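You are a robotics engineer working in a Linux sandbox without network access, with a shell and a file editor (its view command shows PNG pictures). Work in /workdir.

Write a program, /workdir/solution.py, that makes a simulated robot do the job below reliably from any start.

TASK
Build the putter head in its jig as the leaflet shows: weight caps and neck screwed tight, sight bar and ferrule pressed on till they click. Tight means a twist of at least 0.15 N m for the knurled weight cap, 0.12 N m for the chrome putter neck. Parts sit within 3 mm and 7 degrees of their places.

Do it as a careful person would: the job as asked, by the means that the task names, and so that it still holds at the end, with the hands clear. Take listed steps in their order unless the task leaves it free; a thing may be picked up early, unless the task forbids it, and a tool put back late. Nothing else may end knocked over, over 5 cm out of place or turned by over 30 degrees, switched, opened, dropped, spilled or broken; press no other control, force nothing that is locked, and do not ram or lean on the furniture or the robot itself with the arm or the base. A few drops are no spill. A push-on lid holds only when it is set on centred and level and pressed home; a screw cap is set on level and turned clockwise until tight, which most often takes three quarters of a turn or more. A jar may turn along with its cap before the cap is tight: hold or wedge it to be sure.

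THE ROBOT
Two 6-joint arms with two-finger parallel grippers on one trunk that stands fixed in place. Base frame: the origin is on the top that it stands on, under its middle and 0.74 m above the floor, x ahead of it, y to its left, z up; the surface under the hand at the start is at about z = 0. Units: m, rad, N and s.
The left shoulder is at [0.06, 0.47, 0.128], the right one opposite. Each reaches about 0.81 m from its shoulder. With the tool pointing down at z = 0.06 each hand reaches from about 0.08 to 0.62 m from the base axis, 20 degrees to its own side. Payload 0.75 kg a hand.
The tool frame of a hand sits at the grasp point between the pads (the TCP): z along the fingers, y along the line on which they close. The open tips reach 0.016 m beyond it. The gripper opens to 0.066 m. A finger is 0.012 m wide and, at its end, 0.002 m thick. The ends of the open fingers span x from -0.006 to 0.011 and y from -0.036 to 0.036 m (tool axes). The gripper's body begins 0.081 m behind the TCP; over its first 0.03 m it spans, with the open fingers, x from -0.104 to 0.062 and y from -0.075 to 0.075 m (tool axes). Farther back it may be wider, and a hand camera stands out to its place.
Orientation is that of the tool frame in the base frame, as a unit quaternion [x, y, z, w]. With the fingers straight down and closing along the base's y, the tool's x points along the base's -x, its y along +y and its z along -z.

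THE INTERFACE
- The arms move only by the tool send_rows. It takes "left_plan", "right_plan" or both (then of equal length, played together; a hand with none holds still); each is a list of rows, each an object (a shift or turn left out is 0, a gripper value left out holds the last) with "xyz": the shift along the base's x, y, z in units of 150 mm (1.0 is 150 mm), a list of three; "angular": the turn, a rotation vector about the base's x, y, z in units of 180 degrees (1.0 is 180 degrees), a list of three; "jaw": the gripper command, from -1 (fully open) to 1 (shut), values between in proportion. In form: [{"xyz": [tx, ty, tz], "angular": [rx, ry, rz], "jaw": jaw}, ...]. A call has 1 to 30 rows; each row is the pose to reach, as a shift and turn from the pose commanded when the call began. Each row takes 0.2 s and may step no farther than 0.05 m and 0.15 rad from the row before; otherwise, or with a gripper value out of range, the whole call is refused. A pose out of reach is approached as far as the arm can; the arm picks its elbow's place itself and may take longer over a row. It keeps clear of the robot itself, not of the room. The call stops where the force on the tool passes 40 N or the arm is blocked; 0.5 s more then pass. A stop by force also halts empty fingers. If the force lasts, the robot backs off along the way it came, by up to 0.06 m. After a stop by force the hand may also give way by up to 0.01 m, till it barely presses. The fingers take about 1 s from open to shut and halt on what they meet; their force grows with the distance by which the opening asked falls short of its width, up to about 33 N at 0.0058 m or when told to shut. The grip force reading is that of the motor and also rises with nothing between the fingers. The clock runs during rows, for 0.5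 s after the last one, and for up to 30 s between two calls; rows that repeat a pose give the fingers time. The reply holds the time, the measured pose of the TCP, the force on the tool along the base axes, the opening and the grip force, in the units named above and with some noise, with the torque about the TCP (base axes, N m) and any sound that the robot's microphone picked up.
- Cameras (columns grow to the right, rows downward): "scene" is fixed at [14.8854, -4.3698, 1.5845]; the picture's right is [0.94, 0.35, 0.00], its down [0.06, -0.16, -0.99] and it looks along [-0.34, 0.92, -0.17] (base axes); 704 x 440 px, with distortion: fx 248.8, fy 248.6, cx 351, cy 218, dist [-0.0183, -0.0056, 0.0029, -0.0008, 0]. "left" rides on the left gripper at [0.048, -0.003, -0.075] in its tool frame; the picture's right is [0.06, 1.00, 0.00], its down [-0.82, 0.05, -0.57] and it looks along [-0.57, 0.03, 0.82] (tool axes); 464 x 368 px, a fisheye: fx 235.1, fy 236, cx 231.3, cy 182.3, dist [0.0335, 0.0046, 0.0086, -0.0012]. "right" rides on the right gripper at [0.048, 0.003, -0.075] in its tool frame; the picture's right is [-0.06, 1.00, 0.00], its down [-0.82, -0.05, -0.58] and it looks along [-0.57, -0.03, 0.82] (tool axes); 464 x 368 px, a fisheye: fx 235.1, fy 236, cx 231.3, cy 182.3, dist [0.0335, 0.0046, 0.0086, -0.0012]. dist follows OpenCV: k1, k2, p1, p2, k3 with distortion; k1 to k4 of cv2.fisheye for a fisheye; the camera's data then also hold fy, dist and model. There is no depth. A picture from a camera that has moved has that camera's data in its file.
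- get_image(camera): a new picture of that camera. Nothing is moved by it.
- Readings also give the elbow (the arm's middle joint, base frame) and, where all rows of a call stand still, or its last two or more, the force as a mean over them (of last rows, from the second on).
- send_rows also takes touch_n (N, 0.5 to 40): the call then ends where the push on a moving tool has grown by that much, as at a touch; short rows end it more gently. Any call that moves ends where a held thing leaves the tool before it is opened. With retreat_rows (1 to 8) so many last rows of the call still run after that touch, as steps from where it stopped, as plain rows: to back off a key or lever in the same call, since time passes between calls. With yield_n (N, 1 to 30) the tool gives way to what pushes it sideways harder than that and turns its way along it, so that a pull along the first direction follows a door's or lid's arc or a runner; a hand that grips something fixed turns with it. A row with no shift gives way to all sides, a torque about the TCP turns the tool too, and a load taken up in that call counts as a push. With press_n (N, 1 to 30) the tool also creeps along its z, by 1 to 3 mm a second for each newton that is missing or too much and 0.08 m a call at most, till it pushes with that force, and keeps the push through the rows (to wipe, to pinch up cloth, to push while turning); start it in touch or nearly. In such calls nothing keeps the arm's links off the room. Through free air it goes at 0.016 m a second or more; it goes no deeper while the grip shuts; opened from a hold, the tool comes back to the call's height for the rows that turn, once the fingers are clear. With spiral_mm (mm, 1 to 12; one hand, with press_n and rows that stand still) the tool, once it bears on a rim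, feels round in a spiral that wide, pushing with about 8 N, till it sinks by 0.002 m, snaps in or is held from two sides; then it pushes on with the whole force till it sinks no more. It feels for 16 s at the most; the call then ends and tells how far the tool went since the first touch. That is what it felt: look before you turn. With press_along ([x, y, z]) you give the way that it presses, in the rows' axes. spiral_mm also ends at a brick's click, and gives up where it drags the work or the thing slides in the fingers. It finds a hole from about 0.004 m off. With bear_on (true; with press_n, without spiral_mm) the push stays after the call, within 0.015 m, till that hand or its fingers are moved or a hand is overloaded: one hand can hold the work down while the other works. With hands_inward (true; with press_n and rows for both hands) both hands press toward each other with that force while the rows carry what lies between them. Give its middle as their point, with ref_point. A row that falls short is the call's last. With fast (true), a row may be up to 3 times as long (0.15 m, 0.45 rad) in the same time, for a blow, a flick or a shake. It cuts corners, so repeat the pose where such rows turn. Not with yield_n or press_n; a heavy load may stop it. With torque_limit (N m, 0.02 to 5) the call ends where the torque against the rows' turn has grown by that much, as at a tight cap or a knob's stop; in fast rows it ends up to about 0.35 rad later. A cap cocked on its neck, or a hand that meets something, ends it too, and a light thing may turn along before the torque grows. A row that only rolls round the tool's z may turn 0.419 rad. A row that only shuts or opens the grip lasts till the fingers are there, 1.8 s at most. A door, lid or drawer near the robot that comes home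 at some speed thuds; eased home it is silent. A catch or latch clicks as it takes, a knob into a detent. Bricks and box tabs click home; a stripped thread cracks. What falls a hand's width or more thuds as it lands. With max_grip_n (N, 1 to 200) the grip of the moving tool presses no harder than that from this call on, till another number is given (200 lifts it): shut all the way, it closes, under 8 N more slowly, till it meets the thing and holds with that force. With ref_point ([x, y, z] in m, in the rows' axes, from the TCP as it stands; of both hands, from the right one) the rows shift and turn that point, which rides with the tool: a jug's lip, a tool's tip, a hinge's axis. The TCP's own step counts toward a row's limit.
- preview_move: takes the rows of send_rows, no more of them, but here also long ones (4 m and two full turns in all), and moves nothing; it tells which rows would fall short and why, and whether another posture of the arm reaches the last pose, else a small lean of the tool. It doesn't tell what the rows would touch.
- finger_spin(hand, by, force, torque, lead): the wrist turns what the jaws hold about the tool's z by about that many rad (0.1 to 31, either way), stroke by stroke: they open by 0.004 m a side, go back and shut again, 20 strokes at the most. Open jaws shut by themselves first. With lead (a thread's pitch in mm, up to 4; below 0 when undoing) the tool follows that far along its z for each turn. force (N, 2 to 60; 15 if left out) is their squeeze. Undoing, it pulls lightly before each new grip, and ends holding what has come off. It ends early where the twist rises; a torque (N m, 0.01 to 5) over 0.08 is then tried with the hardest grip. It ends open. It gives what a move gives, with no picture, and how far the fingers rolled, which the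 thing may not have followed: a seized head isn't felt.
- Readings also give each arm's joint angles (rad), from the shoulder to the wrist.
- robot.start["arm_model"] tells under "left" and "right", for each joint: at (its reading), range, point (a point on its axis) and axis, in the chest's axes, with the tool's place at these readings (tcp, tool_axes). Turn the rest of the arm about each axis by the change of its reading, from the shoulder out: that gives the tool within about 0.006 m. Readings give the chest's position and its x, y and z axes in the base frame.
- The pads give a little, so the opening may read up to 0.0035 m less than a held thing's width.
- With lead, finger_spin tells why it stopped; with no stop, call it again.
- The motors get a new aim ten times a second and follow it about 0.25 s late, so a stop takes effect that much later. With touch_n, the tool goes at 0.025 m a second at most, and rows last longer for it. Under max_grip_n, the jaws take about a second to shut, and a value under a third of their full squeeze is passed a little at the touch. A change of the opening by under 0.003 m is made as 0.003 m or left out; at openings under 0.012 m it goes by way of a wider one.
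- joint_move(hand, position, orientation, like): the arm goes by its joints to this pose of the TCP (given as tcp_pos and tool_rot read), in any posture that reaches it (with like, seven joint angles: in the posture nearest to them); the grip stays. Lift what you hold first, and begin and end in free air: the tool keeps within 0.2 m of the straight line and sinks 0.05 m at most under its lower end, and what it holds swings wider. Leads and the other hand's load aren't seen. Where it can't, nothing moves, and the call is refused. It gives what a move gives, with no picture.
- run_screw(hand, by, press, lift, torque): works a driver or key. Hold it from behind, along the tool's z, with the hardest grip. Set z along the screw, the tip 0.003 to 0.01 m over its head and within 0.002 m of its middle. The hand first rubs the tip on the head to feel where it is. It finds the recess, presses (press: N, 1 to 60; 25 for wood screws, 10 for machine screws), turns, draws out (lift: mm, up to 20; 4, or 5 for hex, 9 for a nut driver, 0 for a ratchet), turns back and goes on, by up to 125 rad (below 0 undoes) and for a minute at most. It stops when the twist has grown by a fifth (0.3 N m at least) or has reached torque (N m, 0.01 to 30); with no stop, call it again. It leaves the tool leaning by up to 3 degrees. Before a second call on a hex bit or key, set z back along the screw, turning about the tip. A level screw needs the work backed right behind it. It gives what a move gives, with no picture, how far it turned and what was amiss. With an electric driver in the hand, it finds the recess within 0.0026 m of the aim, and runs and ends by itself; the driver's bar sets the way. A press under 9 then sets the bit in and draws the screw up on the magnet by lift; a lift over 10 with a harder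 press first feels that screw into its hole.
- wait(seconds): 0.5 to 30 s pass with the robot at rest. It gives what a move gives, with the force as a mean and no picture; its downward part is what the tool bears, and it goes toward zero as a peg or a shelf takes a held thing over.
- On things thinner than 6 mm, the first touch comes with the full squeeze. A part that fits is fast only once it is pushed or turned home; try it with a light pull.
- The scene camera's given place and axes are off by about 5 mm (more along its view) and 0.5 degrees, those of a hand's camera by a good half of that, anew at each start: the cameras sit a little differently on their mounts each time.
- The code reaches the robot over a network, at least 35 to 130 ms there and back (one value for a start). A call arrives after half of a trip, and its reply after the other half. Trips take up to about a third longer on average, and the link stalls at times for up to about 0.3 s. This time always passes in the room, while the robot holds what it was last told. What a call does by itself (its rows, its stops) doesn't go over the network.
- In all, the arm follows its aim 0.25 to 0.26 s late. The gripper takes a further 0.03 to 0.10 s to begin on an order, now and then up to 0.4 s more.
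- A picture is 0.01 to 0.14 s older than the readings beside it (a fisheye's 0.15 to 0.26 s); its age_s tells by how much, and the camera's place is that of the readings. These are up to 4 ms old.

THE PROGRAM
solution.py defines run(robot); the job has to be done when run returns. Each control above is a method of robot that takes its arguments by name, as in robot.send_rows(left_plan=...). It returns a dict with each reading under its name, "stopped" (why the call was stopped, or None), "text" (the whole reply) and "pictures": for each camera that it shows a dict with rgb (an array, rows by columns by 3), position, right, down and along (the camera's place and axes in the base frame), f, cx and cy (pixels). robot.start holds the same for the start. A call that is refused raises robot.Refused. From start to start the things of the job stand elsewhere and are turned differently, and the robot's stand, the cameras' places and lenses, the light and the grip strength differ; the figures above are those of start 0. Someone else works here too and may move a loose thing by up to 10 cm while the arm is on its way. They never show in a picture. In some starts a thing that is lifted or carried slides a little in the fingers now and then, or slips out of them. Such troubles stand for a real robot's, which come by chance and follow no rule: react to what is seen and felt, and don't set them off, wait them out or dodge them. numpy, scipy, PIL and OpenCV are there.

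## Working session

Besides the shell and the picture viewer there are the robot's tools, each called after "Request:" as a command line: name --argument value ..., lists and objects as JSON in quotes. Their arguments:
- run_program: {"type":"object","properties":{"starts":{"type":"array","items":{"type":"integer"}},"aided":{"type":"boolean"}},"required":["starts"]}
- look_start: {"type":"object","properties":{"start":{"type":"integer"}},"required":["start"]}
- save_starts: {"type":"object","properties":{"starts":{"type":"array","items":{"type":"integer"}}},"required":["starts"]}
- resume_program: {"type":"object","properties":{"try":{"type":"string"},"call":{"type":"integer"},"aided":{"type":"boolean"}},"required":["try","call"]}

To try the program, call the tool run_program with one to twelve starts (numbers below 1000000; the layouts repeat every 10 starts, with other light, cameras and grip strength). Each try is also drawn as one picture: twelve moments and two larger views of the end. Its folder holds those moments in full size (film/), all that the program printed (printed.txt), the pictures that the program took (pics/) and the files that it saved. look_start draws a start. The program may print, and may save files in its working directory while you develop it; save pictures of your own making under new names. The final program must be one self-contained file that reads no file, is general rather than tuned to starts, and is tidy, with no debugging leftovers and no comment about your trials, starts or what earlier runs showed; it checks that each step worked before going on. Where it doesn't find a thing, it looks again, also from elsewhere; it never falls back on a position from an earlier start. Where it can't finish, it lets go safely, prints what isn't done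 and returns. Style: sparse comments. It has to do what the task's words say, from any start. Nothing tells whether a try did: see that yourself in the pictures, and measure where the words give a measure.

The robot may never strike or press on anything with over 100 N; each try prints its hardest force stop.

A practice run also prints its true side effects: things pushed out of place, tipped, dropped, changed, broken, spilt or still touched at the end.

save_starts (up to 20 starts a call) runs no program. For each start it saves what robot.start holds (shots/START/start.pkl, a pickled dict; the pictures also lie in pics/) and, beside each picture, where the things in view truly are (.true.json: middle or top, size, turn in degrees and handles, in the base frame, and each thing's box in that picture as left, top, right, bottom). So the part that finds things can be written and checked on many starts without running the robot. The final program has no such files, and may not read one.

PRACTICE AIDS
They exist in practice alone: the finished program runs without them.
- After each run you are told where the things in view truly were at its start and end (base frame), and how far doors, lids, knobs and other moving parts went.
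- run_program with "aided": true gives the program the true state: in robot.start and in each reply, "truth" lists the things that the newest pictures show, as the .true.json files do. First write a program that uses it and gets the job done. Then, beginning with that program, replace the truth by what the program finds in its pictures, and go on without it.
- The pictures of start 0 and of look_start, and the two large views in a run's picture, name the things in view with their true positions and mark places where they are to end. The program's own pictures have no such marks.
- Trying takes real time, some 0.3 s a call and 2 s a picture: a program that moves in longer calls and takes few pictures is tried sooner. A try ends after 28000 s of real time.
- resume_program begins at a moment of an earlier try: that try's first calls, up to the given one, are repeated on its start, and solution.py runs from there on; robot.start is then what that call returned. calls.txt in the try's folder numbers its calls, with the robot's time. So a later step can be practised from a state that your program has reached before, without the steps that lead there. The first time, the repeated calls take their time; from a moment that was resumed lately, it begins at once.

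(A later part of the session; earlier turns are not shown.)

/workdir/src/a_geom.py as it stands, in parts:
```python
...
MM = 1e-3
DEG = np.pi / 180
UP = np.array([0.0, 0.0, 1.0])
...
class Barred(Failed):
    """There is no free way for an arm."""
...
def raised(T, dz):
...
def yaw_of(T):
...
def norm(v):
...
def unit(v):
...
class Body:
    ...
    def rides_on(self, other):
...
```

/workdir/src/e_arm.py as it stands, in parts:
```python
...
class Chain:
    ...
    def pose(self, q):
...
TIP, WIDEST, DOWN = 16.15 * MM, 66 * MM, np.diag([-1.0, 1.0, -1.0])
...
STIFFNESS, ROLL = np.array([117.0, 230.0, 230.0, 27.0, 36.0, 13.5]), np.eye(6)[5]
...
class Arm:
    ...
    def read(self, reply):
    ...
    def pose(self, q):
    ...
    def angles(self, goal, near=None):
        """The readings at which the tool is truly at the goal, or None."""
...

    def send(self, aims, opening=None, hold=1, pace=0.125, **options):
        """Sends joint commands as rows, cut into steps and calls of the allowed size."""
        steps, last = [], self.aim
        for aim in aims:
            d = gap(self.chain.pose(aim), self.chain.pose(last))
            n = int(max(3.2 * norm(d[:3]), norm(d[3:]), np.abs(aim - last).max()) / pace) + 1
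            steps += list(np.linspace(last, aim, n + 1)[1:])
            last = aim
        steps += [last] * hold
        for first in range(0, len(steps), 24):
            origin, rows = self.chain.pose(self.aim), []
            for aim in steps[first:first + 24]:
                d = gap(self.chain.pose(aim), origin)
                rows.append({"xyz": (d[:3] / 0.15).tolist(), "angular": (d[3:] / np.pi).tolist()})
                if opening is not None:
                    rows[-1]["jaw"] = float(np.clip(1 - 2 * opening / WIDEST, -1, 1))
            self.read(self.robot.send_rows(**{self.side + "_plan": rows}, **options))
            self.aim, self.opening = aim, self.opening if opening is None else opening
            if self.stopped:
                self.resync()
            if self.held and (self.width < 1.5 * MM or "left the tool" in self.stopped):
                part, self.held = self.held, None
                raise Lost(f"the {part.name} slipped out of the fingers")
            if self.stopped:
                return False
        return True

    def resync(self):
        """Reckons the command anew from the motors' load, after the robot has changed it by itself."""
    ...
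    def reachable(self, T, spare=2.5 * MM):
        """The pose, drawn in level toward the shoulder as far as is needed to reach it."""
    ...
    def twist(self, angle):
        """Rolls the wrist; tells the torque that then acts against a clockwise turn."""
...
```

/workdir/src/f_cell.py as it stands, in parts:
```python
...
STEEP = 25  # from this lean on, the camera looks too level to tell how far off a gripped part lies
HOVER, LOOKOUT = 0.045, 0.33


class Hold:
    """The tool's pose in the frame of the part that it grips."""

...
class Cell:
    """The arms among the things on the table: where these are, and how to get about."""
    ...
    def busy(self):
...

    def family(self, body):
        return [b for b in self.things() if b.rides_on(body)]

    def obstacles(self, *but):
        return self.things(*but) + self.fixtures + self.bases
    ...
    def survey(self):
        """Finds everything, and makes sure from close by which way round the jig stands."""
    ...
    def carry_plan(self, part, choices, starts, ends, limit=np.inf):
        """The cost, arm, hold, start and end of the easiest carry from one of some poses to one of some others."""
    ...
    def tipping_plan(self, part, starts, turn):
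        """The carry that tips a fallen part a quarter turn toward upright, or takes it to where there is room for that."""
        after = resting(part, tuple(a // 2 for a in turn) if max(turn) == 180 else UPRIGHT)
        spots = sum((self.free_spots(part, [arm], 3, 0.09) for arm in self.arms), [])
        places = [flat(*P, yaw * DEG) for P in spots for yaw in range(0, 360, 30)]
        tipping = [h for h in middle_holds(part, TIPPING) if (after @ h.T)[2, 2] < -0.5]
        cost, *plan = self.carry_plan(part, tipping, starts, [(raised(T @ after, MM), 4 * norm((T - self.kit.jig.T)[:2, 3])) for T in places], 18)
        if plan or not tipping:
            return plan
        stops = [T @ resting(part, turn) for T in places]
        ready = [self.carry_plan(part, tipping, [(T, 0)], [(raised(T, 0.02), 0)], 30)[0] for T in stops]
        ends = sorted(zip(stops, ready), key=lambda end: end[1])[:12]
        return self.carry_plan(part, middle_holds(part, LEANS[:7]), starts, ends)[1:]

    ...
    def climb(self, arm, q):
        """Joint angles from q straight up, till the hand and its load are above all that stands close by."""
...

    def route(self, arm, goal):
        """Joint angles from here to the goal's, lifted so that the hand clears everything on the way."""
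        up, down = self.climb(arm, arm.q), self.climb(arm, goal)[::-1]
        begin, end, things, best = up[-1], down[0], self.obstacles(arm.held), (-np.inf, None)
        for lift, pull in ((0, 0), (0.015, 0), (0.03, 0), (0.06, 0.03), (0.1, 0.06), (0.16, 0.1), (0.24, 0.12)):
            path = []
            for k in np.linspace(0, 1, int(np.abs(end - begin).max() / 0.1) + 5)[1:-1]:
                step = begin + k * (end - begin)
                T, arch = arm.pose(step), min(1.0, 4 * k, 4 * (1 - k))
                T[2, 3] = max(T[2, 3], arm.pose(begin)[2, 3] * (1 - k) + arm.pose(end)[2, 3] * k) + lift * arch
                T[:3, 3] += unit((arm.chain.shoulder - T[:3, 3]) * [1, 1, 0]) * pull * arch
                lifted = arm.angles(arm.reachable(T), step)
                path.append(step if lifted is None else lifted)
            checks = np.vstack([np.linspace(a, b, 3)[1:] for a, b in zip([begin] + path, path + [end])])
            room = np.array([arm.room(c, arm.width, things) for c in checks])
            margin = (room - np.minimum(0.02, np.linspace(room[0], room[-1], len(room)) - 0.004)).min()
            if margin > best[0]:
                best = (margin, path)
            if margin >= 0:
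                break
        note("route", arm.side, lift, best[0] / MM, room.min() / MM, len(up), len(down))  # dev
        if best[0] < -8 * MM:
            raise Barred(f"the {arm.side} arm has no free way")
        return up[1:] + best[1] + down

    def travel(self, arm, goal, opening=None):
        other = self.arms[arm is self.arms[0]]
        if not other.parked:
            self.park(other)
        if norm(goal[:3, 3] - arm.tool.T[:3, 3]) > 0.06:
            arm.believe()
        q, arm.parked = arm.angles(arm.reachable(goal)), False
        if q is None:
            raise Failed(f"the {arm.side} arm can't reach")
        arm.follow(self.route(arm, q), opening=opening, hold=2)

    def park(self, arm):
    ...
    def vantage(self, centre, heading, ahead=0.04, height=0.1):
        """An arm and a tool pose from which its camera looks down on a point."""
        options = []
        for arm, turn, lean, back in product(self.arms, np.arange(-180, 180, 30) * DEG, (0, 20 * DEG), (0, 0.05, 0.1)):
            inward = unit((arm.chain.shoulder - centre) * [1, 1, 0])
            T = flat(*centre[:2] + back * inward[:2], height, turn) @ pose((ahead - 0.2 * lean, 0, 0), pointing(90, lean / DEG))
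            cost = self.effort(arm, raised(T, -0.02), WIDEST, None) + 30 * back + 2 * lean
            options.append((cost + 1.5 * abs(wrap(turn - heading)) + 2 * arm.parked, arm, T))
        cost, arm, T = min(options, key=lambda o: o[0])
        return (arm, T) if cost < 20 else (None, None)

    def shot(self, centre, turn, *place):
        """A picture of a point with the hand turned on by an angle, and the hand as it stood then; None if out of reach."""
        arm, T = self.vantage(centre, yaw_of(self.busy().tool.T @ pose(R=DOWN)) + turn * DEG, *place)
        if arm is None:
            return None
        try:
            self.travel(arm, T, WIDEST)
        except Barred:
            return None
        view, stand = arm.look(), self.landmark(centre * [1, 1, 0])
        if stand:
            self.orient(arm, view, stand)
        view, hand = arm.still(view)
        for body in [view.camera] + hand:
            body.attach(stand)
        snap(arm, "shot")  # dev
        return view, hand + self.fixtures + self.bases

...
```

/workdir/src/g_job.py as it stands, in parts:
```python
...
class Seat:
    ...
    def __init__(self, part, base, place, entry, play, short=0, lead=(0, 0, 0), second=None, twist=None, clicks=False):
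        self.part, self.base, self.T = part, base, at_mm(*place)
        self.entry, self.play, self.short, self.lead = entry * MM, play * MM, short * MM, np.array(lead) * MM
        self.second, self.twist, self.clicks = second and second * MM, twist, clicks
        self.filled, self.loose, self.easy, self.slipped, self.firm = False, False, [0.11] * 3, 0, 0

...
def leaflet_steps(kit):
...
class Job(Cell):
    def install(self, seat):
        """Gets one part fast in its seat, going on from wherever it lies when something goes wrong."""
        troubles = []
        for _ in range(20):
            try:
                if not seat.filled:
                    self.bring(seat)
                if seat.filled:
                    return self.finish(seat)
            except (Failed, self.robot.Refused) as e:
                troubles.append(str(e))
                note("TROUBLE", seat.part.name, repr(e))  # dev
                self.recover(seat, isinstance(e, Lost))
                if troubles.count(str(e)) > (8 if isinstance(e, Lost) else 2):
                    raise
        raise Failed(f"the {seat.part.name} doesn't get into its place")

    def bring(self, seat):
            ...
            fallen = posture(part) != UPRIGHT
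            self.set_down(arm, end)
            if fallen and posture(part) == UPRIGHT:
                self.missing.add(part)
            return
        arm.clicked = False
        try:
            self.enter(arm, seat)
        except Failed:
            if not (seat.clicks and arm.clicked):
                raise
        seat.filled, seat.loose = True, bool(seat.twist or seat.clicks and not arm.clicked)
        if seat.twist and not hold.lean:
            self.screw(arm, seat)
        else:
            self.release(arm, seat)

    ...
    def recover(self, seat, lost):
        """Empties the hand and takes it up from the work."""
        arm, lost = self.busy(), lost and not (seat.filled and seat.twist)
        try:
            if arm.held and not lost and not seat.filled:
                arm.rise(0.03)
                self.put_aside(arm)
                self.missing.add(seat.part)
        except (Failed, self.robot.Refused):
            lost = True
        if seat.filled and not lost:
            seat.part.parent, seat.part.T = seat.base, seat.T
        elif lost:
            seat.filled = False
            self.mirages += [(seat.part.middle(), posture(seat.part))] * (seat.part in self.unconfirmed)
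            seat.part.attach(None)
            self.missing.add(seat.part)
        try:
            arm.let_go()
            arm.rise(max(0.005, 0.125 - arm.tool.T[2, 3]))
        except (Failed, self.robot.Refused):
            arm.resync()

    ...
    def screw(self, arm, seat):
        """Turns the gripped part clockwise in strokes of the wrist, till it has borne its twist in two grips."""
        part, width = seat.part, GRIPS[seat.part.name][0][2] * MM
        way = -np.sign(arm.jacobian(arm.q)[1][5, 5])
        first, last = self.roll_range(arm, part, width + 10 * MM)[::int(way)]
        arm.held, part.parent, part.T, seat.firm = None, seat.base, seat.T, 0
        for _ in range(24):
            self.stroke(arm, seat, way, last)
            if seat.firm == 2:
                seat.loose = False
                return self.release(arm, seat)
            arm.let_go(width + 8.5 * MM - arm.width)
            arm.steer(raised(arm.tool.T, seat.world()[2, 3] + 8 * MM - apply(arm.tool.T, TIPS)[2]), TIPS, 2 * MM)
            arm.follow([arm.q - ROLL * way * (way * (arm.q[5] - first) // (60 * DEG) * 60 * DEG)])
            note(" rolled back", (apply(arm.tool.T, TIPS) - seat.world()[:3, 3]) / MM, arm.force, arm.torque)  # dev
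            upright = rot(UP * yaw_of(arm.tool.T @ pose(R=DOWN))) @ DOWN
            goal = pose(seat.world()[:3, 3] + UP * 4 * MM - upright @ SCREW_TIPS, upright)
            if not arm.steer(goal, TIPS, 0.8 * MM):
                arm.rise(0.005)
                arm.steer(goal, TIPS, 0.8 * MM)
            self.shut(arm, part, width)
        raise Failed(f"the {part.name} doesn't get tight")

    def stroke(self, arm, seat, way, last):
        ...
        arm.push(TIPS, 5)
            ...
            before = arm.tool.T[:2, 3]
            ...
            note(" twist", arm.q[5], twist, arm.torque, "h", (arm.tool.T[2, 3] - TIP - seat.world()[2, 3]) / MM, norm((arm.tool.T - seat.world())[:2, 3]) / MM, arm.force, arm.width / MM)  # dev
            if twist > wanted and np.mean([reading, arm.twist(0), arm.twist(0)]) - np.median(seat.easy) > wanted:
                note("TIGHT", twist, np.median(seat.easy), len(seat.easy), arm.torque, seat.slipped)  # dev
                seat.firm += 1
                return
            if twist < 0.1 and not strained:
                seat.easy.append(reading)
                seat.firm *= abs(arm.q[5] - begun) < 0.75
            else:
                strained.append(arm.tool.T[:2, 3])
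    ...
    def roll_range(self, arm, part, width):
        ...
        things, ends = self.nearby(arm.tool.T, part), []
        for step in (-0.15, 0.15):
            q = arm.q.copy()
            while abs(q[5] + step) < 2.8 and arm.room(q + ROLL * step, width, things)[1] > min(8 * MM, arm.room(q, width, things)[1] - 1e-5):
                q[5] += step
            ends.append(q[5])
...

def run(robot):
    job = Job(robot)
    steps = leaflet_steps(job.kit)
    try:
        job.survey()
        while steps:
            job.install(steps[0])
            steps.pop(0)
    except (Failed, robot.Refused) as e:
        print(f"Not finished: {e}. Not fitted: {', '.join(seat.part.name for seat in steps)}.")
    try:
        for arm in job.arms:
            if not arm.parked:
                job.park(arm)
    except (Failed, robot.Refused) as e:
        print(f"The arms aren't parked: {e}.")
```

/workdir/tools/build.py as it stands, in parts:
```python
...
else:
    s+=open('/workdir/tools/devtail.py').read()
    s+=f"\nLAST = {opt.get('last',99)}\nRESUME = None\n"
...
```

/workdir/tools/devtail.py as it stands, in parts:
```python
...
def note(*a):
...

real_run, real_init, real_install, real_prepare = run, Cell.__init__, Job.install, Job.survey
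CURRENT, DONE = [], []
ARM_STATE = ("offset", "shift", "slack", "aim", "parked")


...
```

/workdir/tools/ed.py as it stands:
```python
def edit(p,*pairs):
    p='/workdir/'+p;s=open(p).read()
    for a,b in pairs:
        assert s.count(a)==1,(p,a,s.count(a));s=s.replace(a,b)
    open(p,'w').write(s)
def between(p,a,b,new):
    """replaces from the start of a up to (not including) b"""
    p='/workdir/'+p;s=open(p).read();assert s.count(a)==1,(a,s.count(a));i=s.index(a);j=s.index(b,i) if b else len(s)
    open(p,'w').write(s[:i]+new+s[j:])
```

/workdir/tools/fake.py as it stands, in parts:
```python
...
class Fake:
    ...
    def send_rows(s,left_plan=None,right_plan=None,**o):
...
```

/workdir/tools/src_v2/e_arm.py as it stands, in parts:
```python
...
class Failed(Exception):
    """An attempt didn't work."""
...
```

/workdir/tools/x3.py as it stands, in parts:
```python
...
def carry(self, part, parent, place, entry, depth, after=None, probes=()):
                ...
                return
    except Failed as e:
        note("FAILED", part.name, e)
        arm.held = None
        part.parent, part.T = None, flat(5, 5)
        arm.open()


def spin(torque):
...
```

```bash
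cd /workdir && cp -r src /tmp/src_026 && python3 - <<'E'
import sys; sys.path.insert(0,'/workdir/tools')
from ed import edit, between
edit('src/b_models.py',
("""
    def family(self, body):
        return [b for b in self.bodies if b.rides_on(body)]
""",""))
edit('src/e_arm.py',
("""            self.read(self.robot.send_rows(**{self.side + "_plan": rows}, **options))
""","""            try:
                self.read(self.robot.send_rows(**{self.side + "_plan": rows}))
            except self.robot.Refused as e:
                raise Failed(f"a move was refused ({e})") from e
"""),
("def send(self, aims, opening=None, hold=1, pace=0.125, **options):","def send(self, aims, opening=None, hold=1, pace=0.125):"))
edit('src/f_cell.py',
("""        cost, *plan = self.carry_plan(part, tipping, starts, [(raised(T @ after, MM), 4 * norm((T - self.kit.jig.T)[:2, 3])) for T in places], 18)
""","""        ends = [(raised(T @ after, MM), 4 * norm((T - self.kit.jig.T)[:2, 3])) for T in places]
        plan = self.carry_plan(part, tipping, starts, ends, 18)[1:]
"""),
("""        return (arm, T) if cost < 20 else (None, None)
""","""        if cost >= 20:
            raise Barred("no arm gets where it has to look")
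        return arm, T
"""),
("""        arm, T = self.vantage(centre, yaw_of(self.busy().tool.T @ pose(R=DOWN)) + turn * DEG, *place)
        if arm is None:
            return None
        try:
            self.travel""","""        try:
            arm, T = self.vantage(centre, yaw_of(self.busy().tool.T @ pose(R=DOWN)) + turn * DEG, *place)
            self.travel"""))
edit('src/g_job.py',
("self.filled, self.loose, self.easy, self.slipped, self.firm = False, False, [0.11] * 3, 0, 0",
 "self.filled, self.loose = False, False\n        self.easy, self.borne, self.slipped = [0.11] * 3, [], 0"),
("""            except (Failed, self.robot.Refused) as e:
                troubles.append(str(e))
                note("TROUBLE", seat.part.name, repr(e))  # dev
                self.recover(seat, isinstance(e, Lost))
                if troubles.count(str(e)) > (8 if isinstance(e, Lost) else 2):
                    raise
""","""            except Failed as e:
                troubles.append(str(e))
                note("TROUBLE", seat.part.name, repr(e))  # dev
                if troubles.count(str(e)) > (8 if isinstance(e, Lost) else 2):
                    raise
                self.recover(seat, isinstance(e, Lost))
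"""),
("""        except (Failed, self.robot.Refused):
            lost = True""","""        except Failed:
            lost = True"""),
("""        except (Failed, self.robot.Refused):
            arm.resync()""","""        except Failed:
            arm.resync()"""),
("seat.T, seat.firm = ","seat.T, seat.firm = ") if False else ("arm.held, part.parent, part.T, seat.firm = None, seat.base, seat.T, 0","arm.held, part.parent, part.T, seat.borne = None, seat.base, seat.T, []"),
("if seat.firm == 2:","if len(seat.borne) == 2:"),
("""            if twist > wanted and np.mean([reading, arm.twist(0), arm.twist(0)]) - np.median(seat.easy) > wanted:
                note("TIGHT", twist, np.median(seat.easy), len(seat.easy), arm.torque, seat.slipped)  # dev
                seat.firm += 1
                return
""","""            lasting = np.mean([reading, arm.twist(0), arm.twist(0)]) - np.median(seat.easy) if twist > wanted else 0.0
            if lasting > wanted:
                note("TIGHT", lasting, np.median(seat.easy), len(seat.easy), arm.torque, seat.slipped)  # dev
                seat.borne.append(lasting)
                return
"""),
("""                seat.firm *= abs(arm.q[5] - begun) < 0.75
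""","""                seat.borne = seat.borne if abs(arm.q[5] - begun) < 0.75 else []
"""),
("""        for step in (-0.15, 0.15):
            q = arm.q.copy()
            while abs(q[5] + step) < 2.8 and arm.room(q + ROLL * step, width, things)[1] > min(8 * MM, arm.room(q, width, things)[1] - 1e-5):
""","""
        def room(q):
            return arm.room(q, width, things)[1]
        for step in (-0.15, 0.15):
            q = arm.q.copy()
            while abs(q[5] + step) < 2.8 and room(q + ROLL * step) > min(8 * MM, room(q) - 1e-5):
"""))
between('src/g_job.py','def run(robot):',None,'''def run(robot):
    job = Job(robot)
    steps = leaflet_steps(job.kit)
    left = list(steps)
    try:
        job.survey()
        while left:
            job.install(left[0])
            left.pop(0)
    except Exception as e:
        note("GAVE UP", __import__("traceback").format_exc())  # dev
        print(f"Not finished: {e}. Not fitted: {', '.join(seat.part.name for seat in left)}.")
        job.recover(left[0], isinstance(e, Lost))
    else:
        twists = ", ".join(f"{seat.part.name} {seat.borne[-1]:.2f} N m" for seat in steps if seat.borne)
        print(f"Built: the sight bar and the ferrule clicked; tight: {twists}.")
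    try:
        for arm in job.arms:
            if not arm.parked:
                job.park(arm)
    except Failed as e:
        print(f"The arms aren't parked: {e}.")
''')
edit('tools/devtail.py',("""            raise


Cell.__init__""","""            raise
        job.recover(seat, isinstance(e, Lost))


Cell.__init__"""))
E
grep -n 'options' src/e_arm.py src/f_cell.py src/g_job.py | cut -c1-160; python3 tools/build.py dev && (python3 tools/fake.py 1 2 2>&1 | tail -8)
```

```text
src/e_arm.py:176:    def follow(self, path, touching=False, **options):
src/e_arm.py:187:        if not self.send(aims, **options) or self.force[2] > 20 and not touching:
src/e_arm.py:196:    def line(self, goal, step=0.01, **options):
src/e_arm.py:202:        self.follow(path, **options)
src/e_arm.py:204:    def rise(self, dz, **options):
src/e_arm.py:206:        self.line(self.reachable(raised(self.tool.T, dz)), **options)
src/f_cell.py:413:        options = []
src/f_cell.py:418:            options.append((cost + 1.5 * abs(wrap(turn - heading)) + 2 * arm.parked, arm, T))
src/f_cell.py:419:        cost, arm, T = min(options, key=lambda o: o[0])
2261 lines
Built: the sight bar and the ferrule clicked; tight: weight cap 0.40 N m, weight cap 0.40 N m, neck 0.40 N m.
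frame:24 dampe:25 face :26 brass:26 brass:24 red r:24 red r:24 weigh:71 weigh:72 crown:49 sight:25 neck:57 ferru:25 calls 477 pics 97 cpu 98
Not finished: the face insert is nowhere to be seen. Not fitted: face insert, brass ring, brass ring, red ring, red ring, weight cap, weight cap, crown plate, sight bar, neck, ferrule.
frame:24 dampe:25 face :FAILED calls 202 pics 65 cpu 119
```

```bash
cd /workdir && sed -n '/STEP 2/,$p' /tmp/fake/notes.txt | grep -v '  rank' | head -30 | cut -c1-200
```

```text
#53 === STEP 2 face insert
#53 plan face insert (0, 0) left lean 20 w 4.00 True (176.7 217.9 40.8 y-98.6 t20.0) (246.6 -120.3 53.8 y-89.6 t20.0)
#53 route right 0 1.36 21.36 1 1
#54 REPLY send_rows None | 
#54 route left 0 17.00 37.00 1 1
#55 REPLY send_rows None | 
#56 REPLY send_rows None | 
#57 orient left plate rest 0.96 [0.01 -0.01 -0.06 | -0.02 -0.01 0.00] global [0.01 -0.01 -0.06 | -0.02 -0.01 0.00]
#57 locate face insert 0.73 [0.12 -0.05 0.00 | 0.00 0.00 -0.17]
#58 REPLY send_rows None | 
#59 orient left plate rest 0.95 [0.00 -0.01 -0.05 | 0.01 -0.03 0.00] global [0.00 -0.01 -0.06 | 0.00 -0.03 0.00]
#59 locate face insert 0.68 [0.01 0.01 0.00 | 0.00 -0.00 -0.00]
#60 REPLY send_rows None | 
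#61 REPLY send_rows None | 
#61  steer 0 0 [0.1  0.12 0.  ] 0.05 [0.   0.   0.03]
#62 REPLY send_rows None | 
#62 shut 3.00 [0. 0. 0.]
#63 orient left plate rest 0.96 [0.01 -0.01 0.01 | -0.02 0.01 0.00] global [0.02 -0.01 -0.03 | -0.02 -0.01 0.00]
#63 locate face insert 0.84 [-0.08 -0.05 -0.00 | -0.00 0.00 -0.18]
#63  in hand vs plan [0.25 -0.06 -0.04 | 0.06 0.03 0.17]
#64 REPLY send_rows None | 
#65 REPLY send_rows None | 
#65 route left 0 4.00 15.90 1 2
#66 REPLY send_rows None | 
#67 orient left jig 0.96 [-0.02 -0.02 -0.04 | 0.04 -0.01 -0.01] global [-0.02 -0.02 -0.04 | 0.04 -0.01 -0.01]
#67  frame 0.96 (0.0 5.0 14.0 y-0.0 t0.0)
#67 hold face insert 0.92 [0.04 -0.02 0.02 | -0.00 0.09 0.04] 3.00
#68 REPLY send_rows None | 
#69 orient left jig 0.96 [0.03 0.03 0.03 | 0.00 0.02 -0.01] global [0.03 0.02 0.03 | 0.02 0.01 -0.01]
#69  frame 0.96 (0.0 5.0 14.0 y-0.0 t0.0)
```

```bash
cd /workdir && sed -n '/STEP 2/,$p' /tmp/fake/notes.txt | grep -v '  rank\|REPLY\|orient' | sed -n '12,50p' | cut -c1-200
```

```text
#67  frame 0.96 (0.0 5.0 14.0 y-0.0 t0.0)
#67 hold face insert 0.92 [0.04 -0.02 0.02 | -0.00 0.09 0.04] 3.00
#69  frame 0.96 (0.0 5.0 14.0 y-0.0 t0.0)
#69 hold face insert 0.93 [0.03 -0.02 -0.01 | 0.02 -0.00 0.05] 3.00
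#71  frame 0.96 (0.0 5.0 14.0 y-0.0 t0.0)
#71 hold face insert 0.93 [0.01 -0.02 -0.03 | 0.00 0.01 0.05] 3.00
#72  steer 1 0 [-0.02 -0.03  0.01] 0.20 [-0.18 -0.05  0.02]
#73 PROBE face insert [0.00 0.00 0.00 | 0.00 0.00 0.00] -> [-0.24 0.77 -5.03 | 0.61 0.21 -0.02] [0. 0. 0.]
#74 descended face insert 2.08 [0. 0. 0.]
#79  frame 0.93 (0.0 5.0 14.0 y-0.1 t0.0)
#79 PROUD face insert 0.77 [-0.02 0.10 0.17 | 0.21 -0.03 0.12]
#79 === STEP 3 brass ring
#79 plan brass ring (0, 0) right lean 0 w 26.00 True (270.4 -371.7 26.1 y22.9 t0.0) (327.0 -160.4 36.1 y30.3 t0.0)
#79 route left 0 8.04 28.04 1 1
#81 route right 0.06 6.52 26.52 1 1
#83 locate brass ring 0.86 [0.02 -0.00 0.00 | -0.00 -0.00 -0.25]
#85 locate brass ring 0.92 [-0.00 -0.02 0.00 | -0.00 -0.00 0.04]
#87  steer 0 0 [-0.1   0.03  0.  ] 0.04 [0.   0.   0.01]
#88 shut 25.00 [0. 0. 0.]
#89 locate brass ring 0.91 [0.00 -0.00 0.00 | 0.00 -0.00 0.49]
#89  in hand vs plan [0.10 0.00 0.04 | 0.00 0.01 -0.49]
#91 route right 0 3.79 20.90 1 1
#93  frame 0.97 (0.1 5.0 14.0 y-0.1 t0.0)
#93 hold brass ring 0.90 [0.00 0.00 -0.00 | 0.01 -0.00 -0.00] 25.00
#95  frame 0.97 (0.1 5.0 14.0 y-0.1 t0.0)
#95 hold brass ring 0.89 [0.00 -0.00 -0.00 | 0.01 0.01 -0.00] 25.00
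#97  frame 0.96 (0.1 5.0 14.0 y-0.1 t0.0)
#97 hold brass ring 0.89 [0.00 0.00 0.01 | 0.01 0.01 -0.00] 25.00
#98  steer 1 0 [-0.02  0.02  0.  ] 0.02 [ 0.23 -0.17  0.01]
#99 PROBE brass ring [0.00 0.00 0.00 | 0.00 0.00 0.00] -> [-0.70 -0.86 -5.01 | -0.77 0.63 -0.01] [0. 0. 0.]
#100 descended brass ring -1.97 [0. 0. 0.]
#105  frame 0.95 (0.1 5.0 14.0 y-0.1 t0.0)
#105 PROUD brass ring 0.81 [-0.05 0.15 -0.55 | -0.02 -0.01 0.00]
#105 === STEP 4 brass ring
#105 plan brass ring (0, 0) right lean 0 w 26.00 True (277.8 -312.1 26.1 y22.9 t0.0) (325.6 -81.5 36.1 y60.3 t0.0)
#105 route right 0.01 4.00 22.34 2 1
#107 locate brass ring 0.85 [0.03 -0.00 0.00 | -0.00 -0.00 0.07]
#109 locate brass ring 0.92 [-0.01 -0.02 0.00 | -0.00 0.00 -0.25]
#111  steer 0 0 [-0.03 -0.1   0.  ] 0.04 [-0.01 -0.    0.01]
```

```bash
cd /workdir && n=$(grep -n 'STEP 2 ' /tmp/fake/notes.txt | tail -1 | cut -d: -f1); tail -n +$n /tmp/fake/notes.txt | grep -v '  rank\|REPLY' | head -24 | cut -c1-200; sed -n '/STEP 2 /,/STEP 3 /p' runs/026_start302/notes.txt | grep -E 'plan|locate|shut' | cut -c1-170
```

```text
#53 === STEP 2 face insert
#53 plan face insert (0, 0) left lean 20 w 4.00 True (102.3 198.1 40.8 y-63.4 t20.0) (180.1 -127.3 53.8 y-89.9 t20.0)
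#53 route right 0 3.63 23.63 1 1
#54 route left 0 17.00 37.00 1 1
#57 orient left plate rest 0.97 [0.02 -0.05 0.03 | 0.03 0.02 0.01] global [0.02 -0.05 0.03 | 0.03 0.02 0.01]
#57 locate face insert 0.91 [0.01 0.00 -0.00 | 0.00 0.00 0.03]
#59 orient left plate rest 0.97 [0.01 -0.01 -0.06 | -0.01 -0.04 0.01] global [0.01 -0.01 -0.05 | -0.00 -0.04 0.01]
#59 locate face insert 0.92 [-0.04 0.02 -0.00 | 0.00 0.00 -0.04]
#61  steer 0 0 [0.14 0.09 0.  ] 0.05 [ 0.   -0.    0.03]
#62 shut 3.00 [0. 0. 0.]
#63 orient left plate rest 0.96 [0.02 0.00 0.01 | -0.01 0.01 -0.00] global [0.03 -0.01 -0.02 | -0.02 -0.01 0.01]
#63 locate face insert 0.84 [-0.02 -0.01 -0.00 | -0.00 -0.00 -0.01]
#63  in hand vs plan [0.08 -0.01 0.03 | -0.01 0.02 0.02]
#65 route left 0.24 -14.99 5.01 1 2
#65 TROUBLE face insert Barred('the left arm has no free way')
#66 route left 0 4.00 20.50 1 1
#68 hold face insert 0.92 [0.03 -0.00 0.04 | -0.02 0.03 0.01] 3.00
#70 set down [-0.00 -0.11 -4.95 | -0.01 -0.01 -0.00]
#75 route left 0 63.10 83.10 1 1
#77 route left 0 58.45 78.45 1 1
#80 route left 0 59.54 79.54 1 1
#82 route left 0 63.10 83.10 1 1
#84 orient left jig 0.96 [0.08 -0.03 -0.05 | -0.02 0.01 -0.03] global [0.08 -0.03 -0.05 | -0.02 0.01 -0.03]
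#84 route left 0 63.10 83.10 1 1
#75 plan face insert (0, 0) left lean 20 w 4.00 True (116.1 204.4 40.8 y-63.6 t20.0) (192.9 -122.6 53.8 y-90.7 t20.0)
#78 locate face insert 0.84 [0.10 -0.06 -0.00 | -0.00 0.00 -0.23]
#80 locate face insert 0.86 [-0.02 -0.09 0.00 | 0.00 -0.00 0.14]
#86 shut 2.90 [-1.7  1.7 -0.5]
#87 locate face insert 0.62 [-0.52 -0.28 -0.00 | 0.00 0.00 -0.35]
#87  in hand vs plan [0.23 -0.44 0.03 | 0.40 -0.19 0.20]
```

```bash
cd /workdir && for f in runs/0{17,19,22,24,26}_start*/notes.txt; do awk -v f=$f '/=== STEP/{st=$4" "$5} $2=="route" && $5<0 {split(f,a,"/"); print a[2], "step", st, $0}' $f; done | sort -k10,10g | awk '{print}' | cut -c1-110 | head -70
```

```text
022_start240 step 12 ferrule #953 route right 0.24 -26.02 -39.19 1 1
022_start240 step 12 ferrule #1007 route right 0.24 -25.83 -38.72 1 1
022_start240 step 12 ferrule #986 route right 0.24 -15.58 -31.15 1 1
022_start240 step 12 ferrule #1011 route right 0.24 -9.47 -25.98 1 1
022_start240 step 12 ferrule #957 route right 0.24 -13.32 -16.63 1 1
022_start222 step 2 face #69 route left 0.24 -4.56 15.44 1 2
017_start102 step 2 face #77 route left 0.24 -3.62 15.90 1 2
019_start202 step 2 face #82 route left 0.24 -2.50 15.90 1 2
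019_start212 step 2 face #71 route left 0.24 -3.28 15.90 1 2
024_start232 step 2 face #71 route left 0.24 -2.75 15.90 1 2
026_start302 step 2 face #89 route left 0.24 -3.82 15.90 1 2
```

```bash
cd /workdir && python3 - <<'E'
import sys; sys.path.insert(0,'/workdir/tools')
from ed import edit, between
between('src/f_cell.py','    def route(self, arm, goal):','    def travel(','''    def route(self, arm, goal):
        """Joint angles from here to the goal's, lifted and bowed so that the hand clears everything on the way."""
        up, down = self.climb(arm, arm.q), self.climb(arm, goal)[::-1]
        begin, end, things, best = up[-1], down[0], self.obstacles(arm.held), (-np.inf,)
        for lift, pull, ahead in DETOURS:
            path = []
            for k in np.linspace(0, 1, int(np.abs(end - begin).max() / 0.1) + 5)[1:-1]:
                step = begin + k * (end - begin)
                T, arch = arm.pose(step), min(1.0, 4 * k, 4 * (1 - k))
                T[2, 3] = max(T[2, 3], arm.pose(begin)[2, 3] * (1 - k) + arm.pose(end)[2, 3] * k) + lift * arch
                T[:3, 3] += (unit((arm.chain.shoulder - T[:3, 3]) * [1, 1, 0]) * pull + [ahead, 0, 0]) * arch
                lifted = arm.angles(arm.reachable(T), step)
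                path.append(step if lifted is None else lifted)
            checks = np.vstack([np.linspace(a, b, 3)[1:] for a, b in zip([begin] + path, path + [end])])
            room = np.array([arm.room(c, arm.width, things) for c in checks])
            ample, least = ((room - np.minimum(d, np.linspace(room[0], room[-1], len(room)) - 0.004)).min() for d in (0.02, 0.011))
            if ample > best[0]:
                best = (ample, least, path)
            if ample >= 0:
                break
        note("route", arm.side, lift, best[0] / MM, room.min() / MM, len(up), len(down), ahead)  # dev
        if best[1] < -8 * MM:
            raise Barred(f"the {arm.side} arm has no free way")
        return up[1:] + best[2] + down

''')
edit('src/f_cell.py',("HOVER, LOOKOUT = 0.045, 0.33\n","""HOVER, LOOKOUT = 0.045, 0.33
# How far a route is bowed upward, toward the shoulder, and ahead, away from the robot's mast.
DETOURS = [(0, 0, 0), (0.015, 0, 0), (0.03, 0, 0), (0.06, 0.03, 0), (0.03, 0, 0.03), (0.1, 0.06, 0), (0.06, 0, 0.06),
           (0.16, 0.1, 0), (0.24, 0.12, 0)]
"""))
E
python3 tools/build.py dev && (python3 tools/fake.py 2 12 2>&1 | tail -8); awk '$2=="route" && ($5<0 || $9>0)' /tmp/fake/notes.txt; grep TROUBLE /tmp/fake/notes.txt
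```

```text
2264 lines
Built: the sight bar and the ferrule clicked; tight: weight cap 0.40 N m, weight cap 0.40 N m, neck 0.40 N m.
frame:24 dampe:25 face :26 brass:26 brass:24 red r:24 red r:24 weigh:71 weigh:72 crown:49 sight:25 neck:56 ferru:25 calls 476 pics 97 cpu 88
Built: the sight bar and the ferrule clicked; tight: weight cap 0.40 N m, weight cap 0.40 N m, neck 0.40 N m.
frame:24 dampe:25 face :25 brass:26 brass:24 red r:24 red r:24 weigh:71 weigh:72 crown:49 sight:25 neck:56 ferru:25 calls 475 pics 97 cpu 85
#39 route right 0.03 0.95 17.57 1 1 0.03
#65 route left 0.03 3.06 15.90 1 2 0.03
#39 route right 0.03 0.87 17.48 1 1 0.03
```

```bash
cd /workdir && python3 tools/build.py final && grep -cE 'note\(|snap\(|SHOTS|# dev|show6?\(|pickle|truth|traceback' solution.py; cp solution.py /tmp/final_a.py
```

```text
2083 lines
0
```

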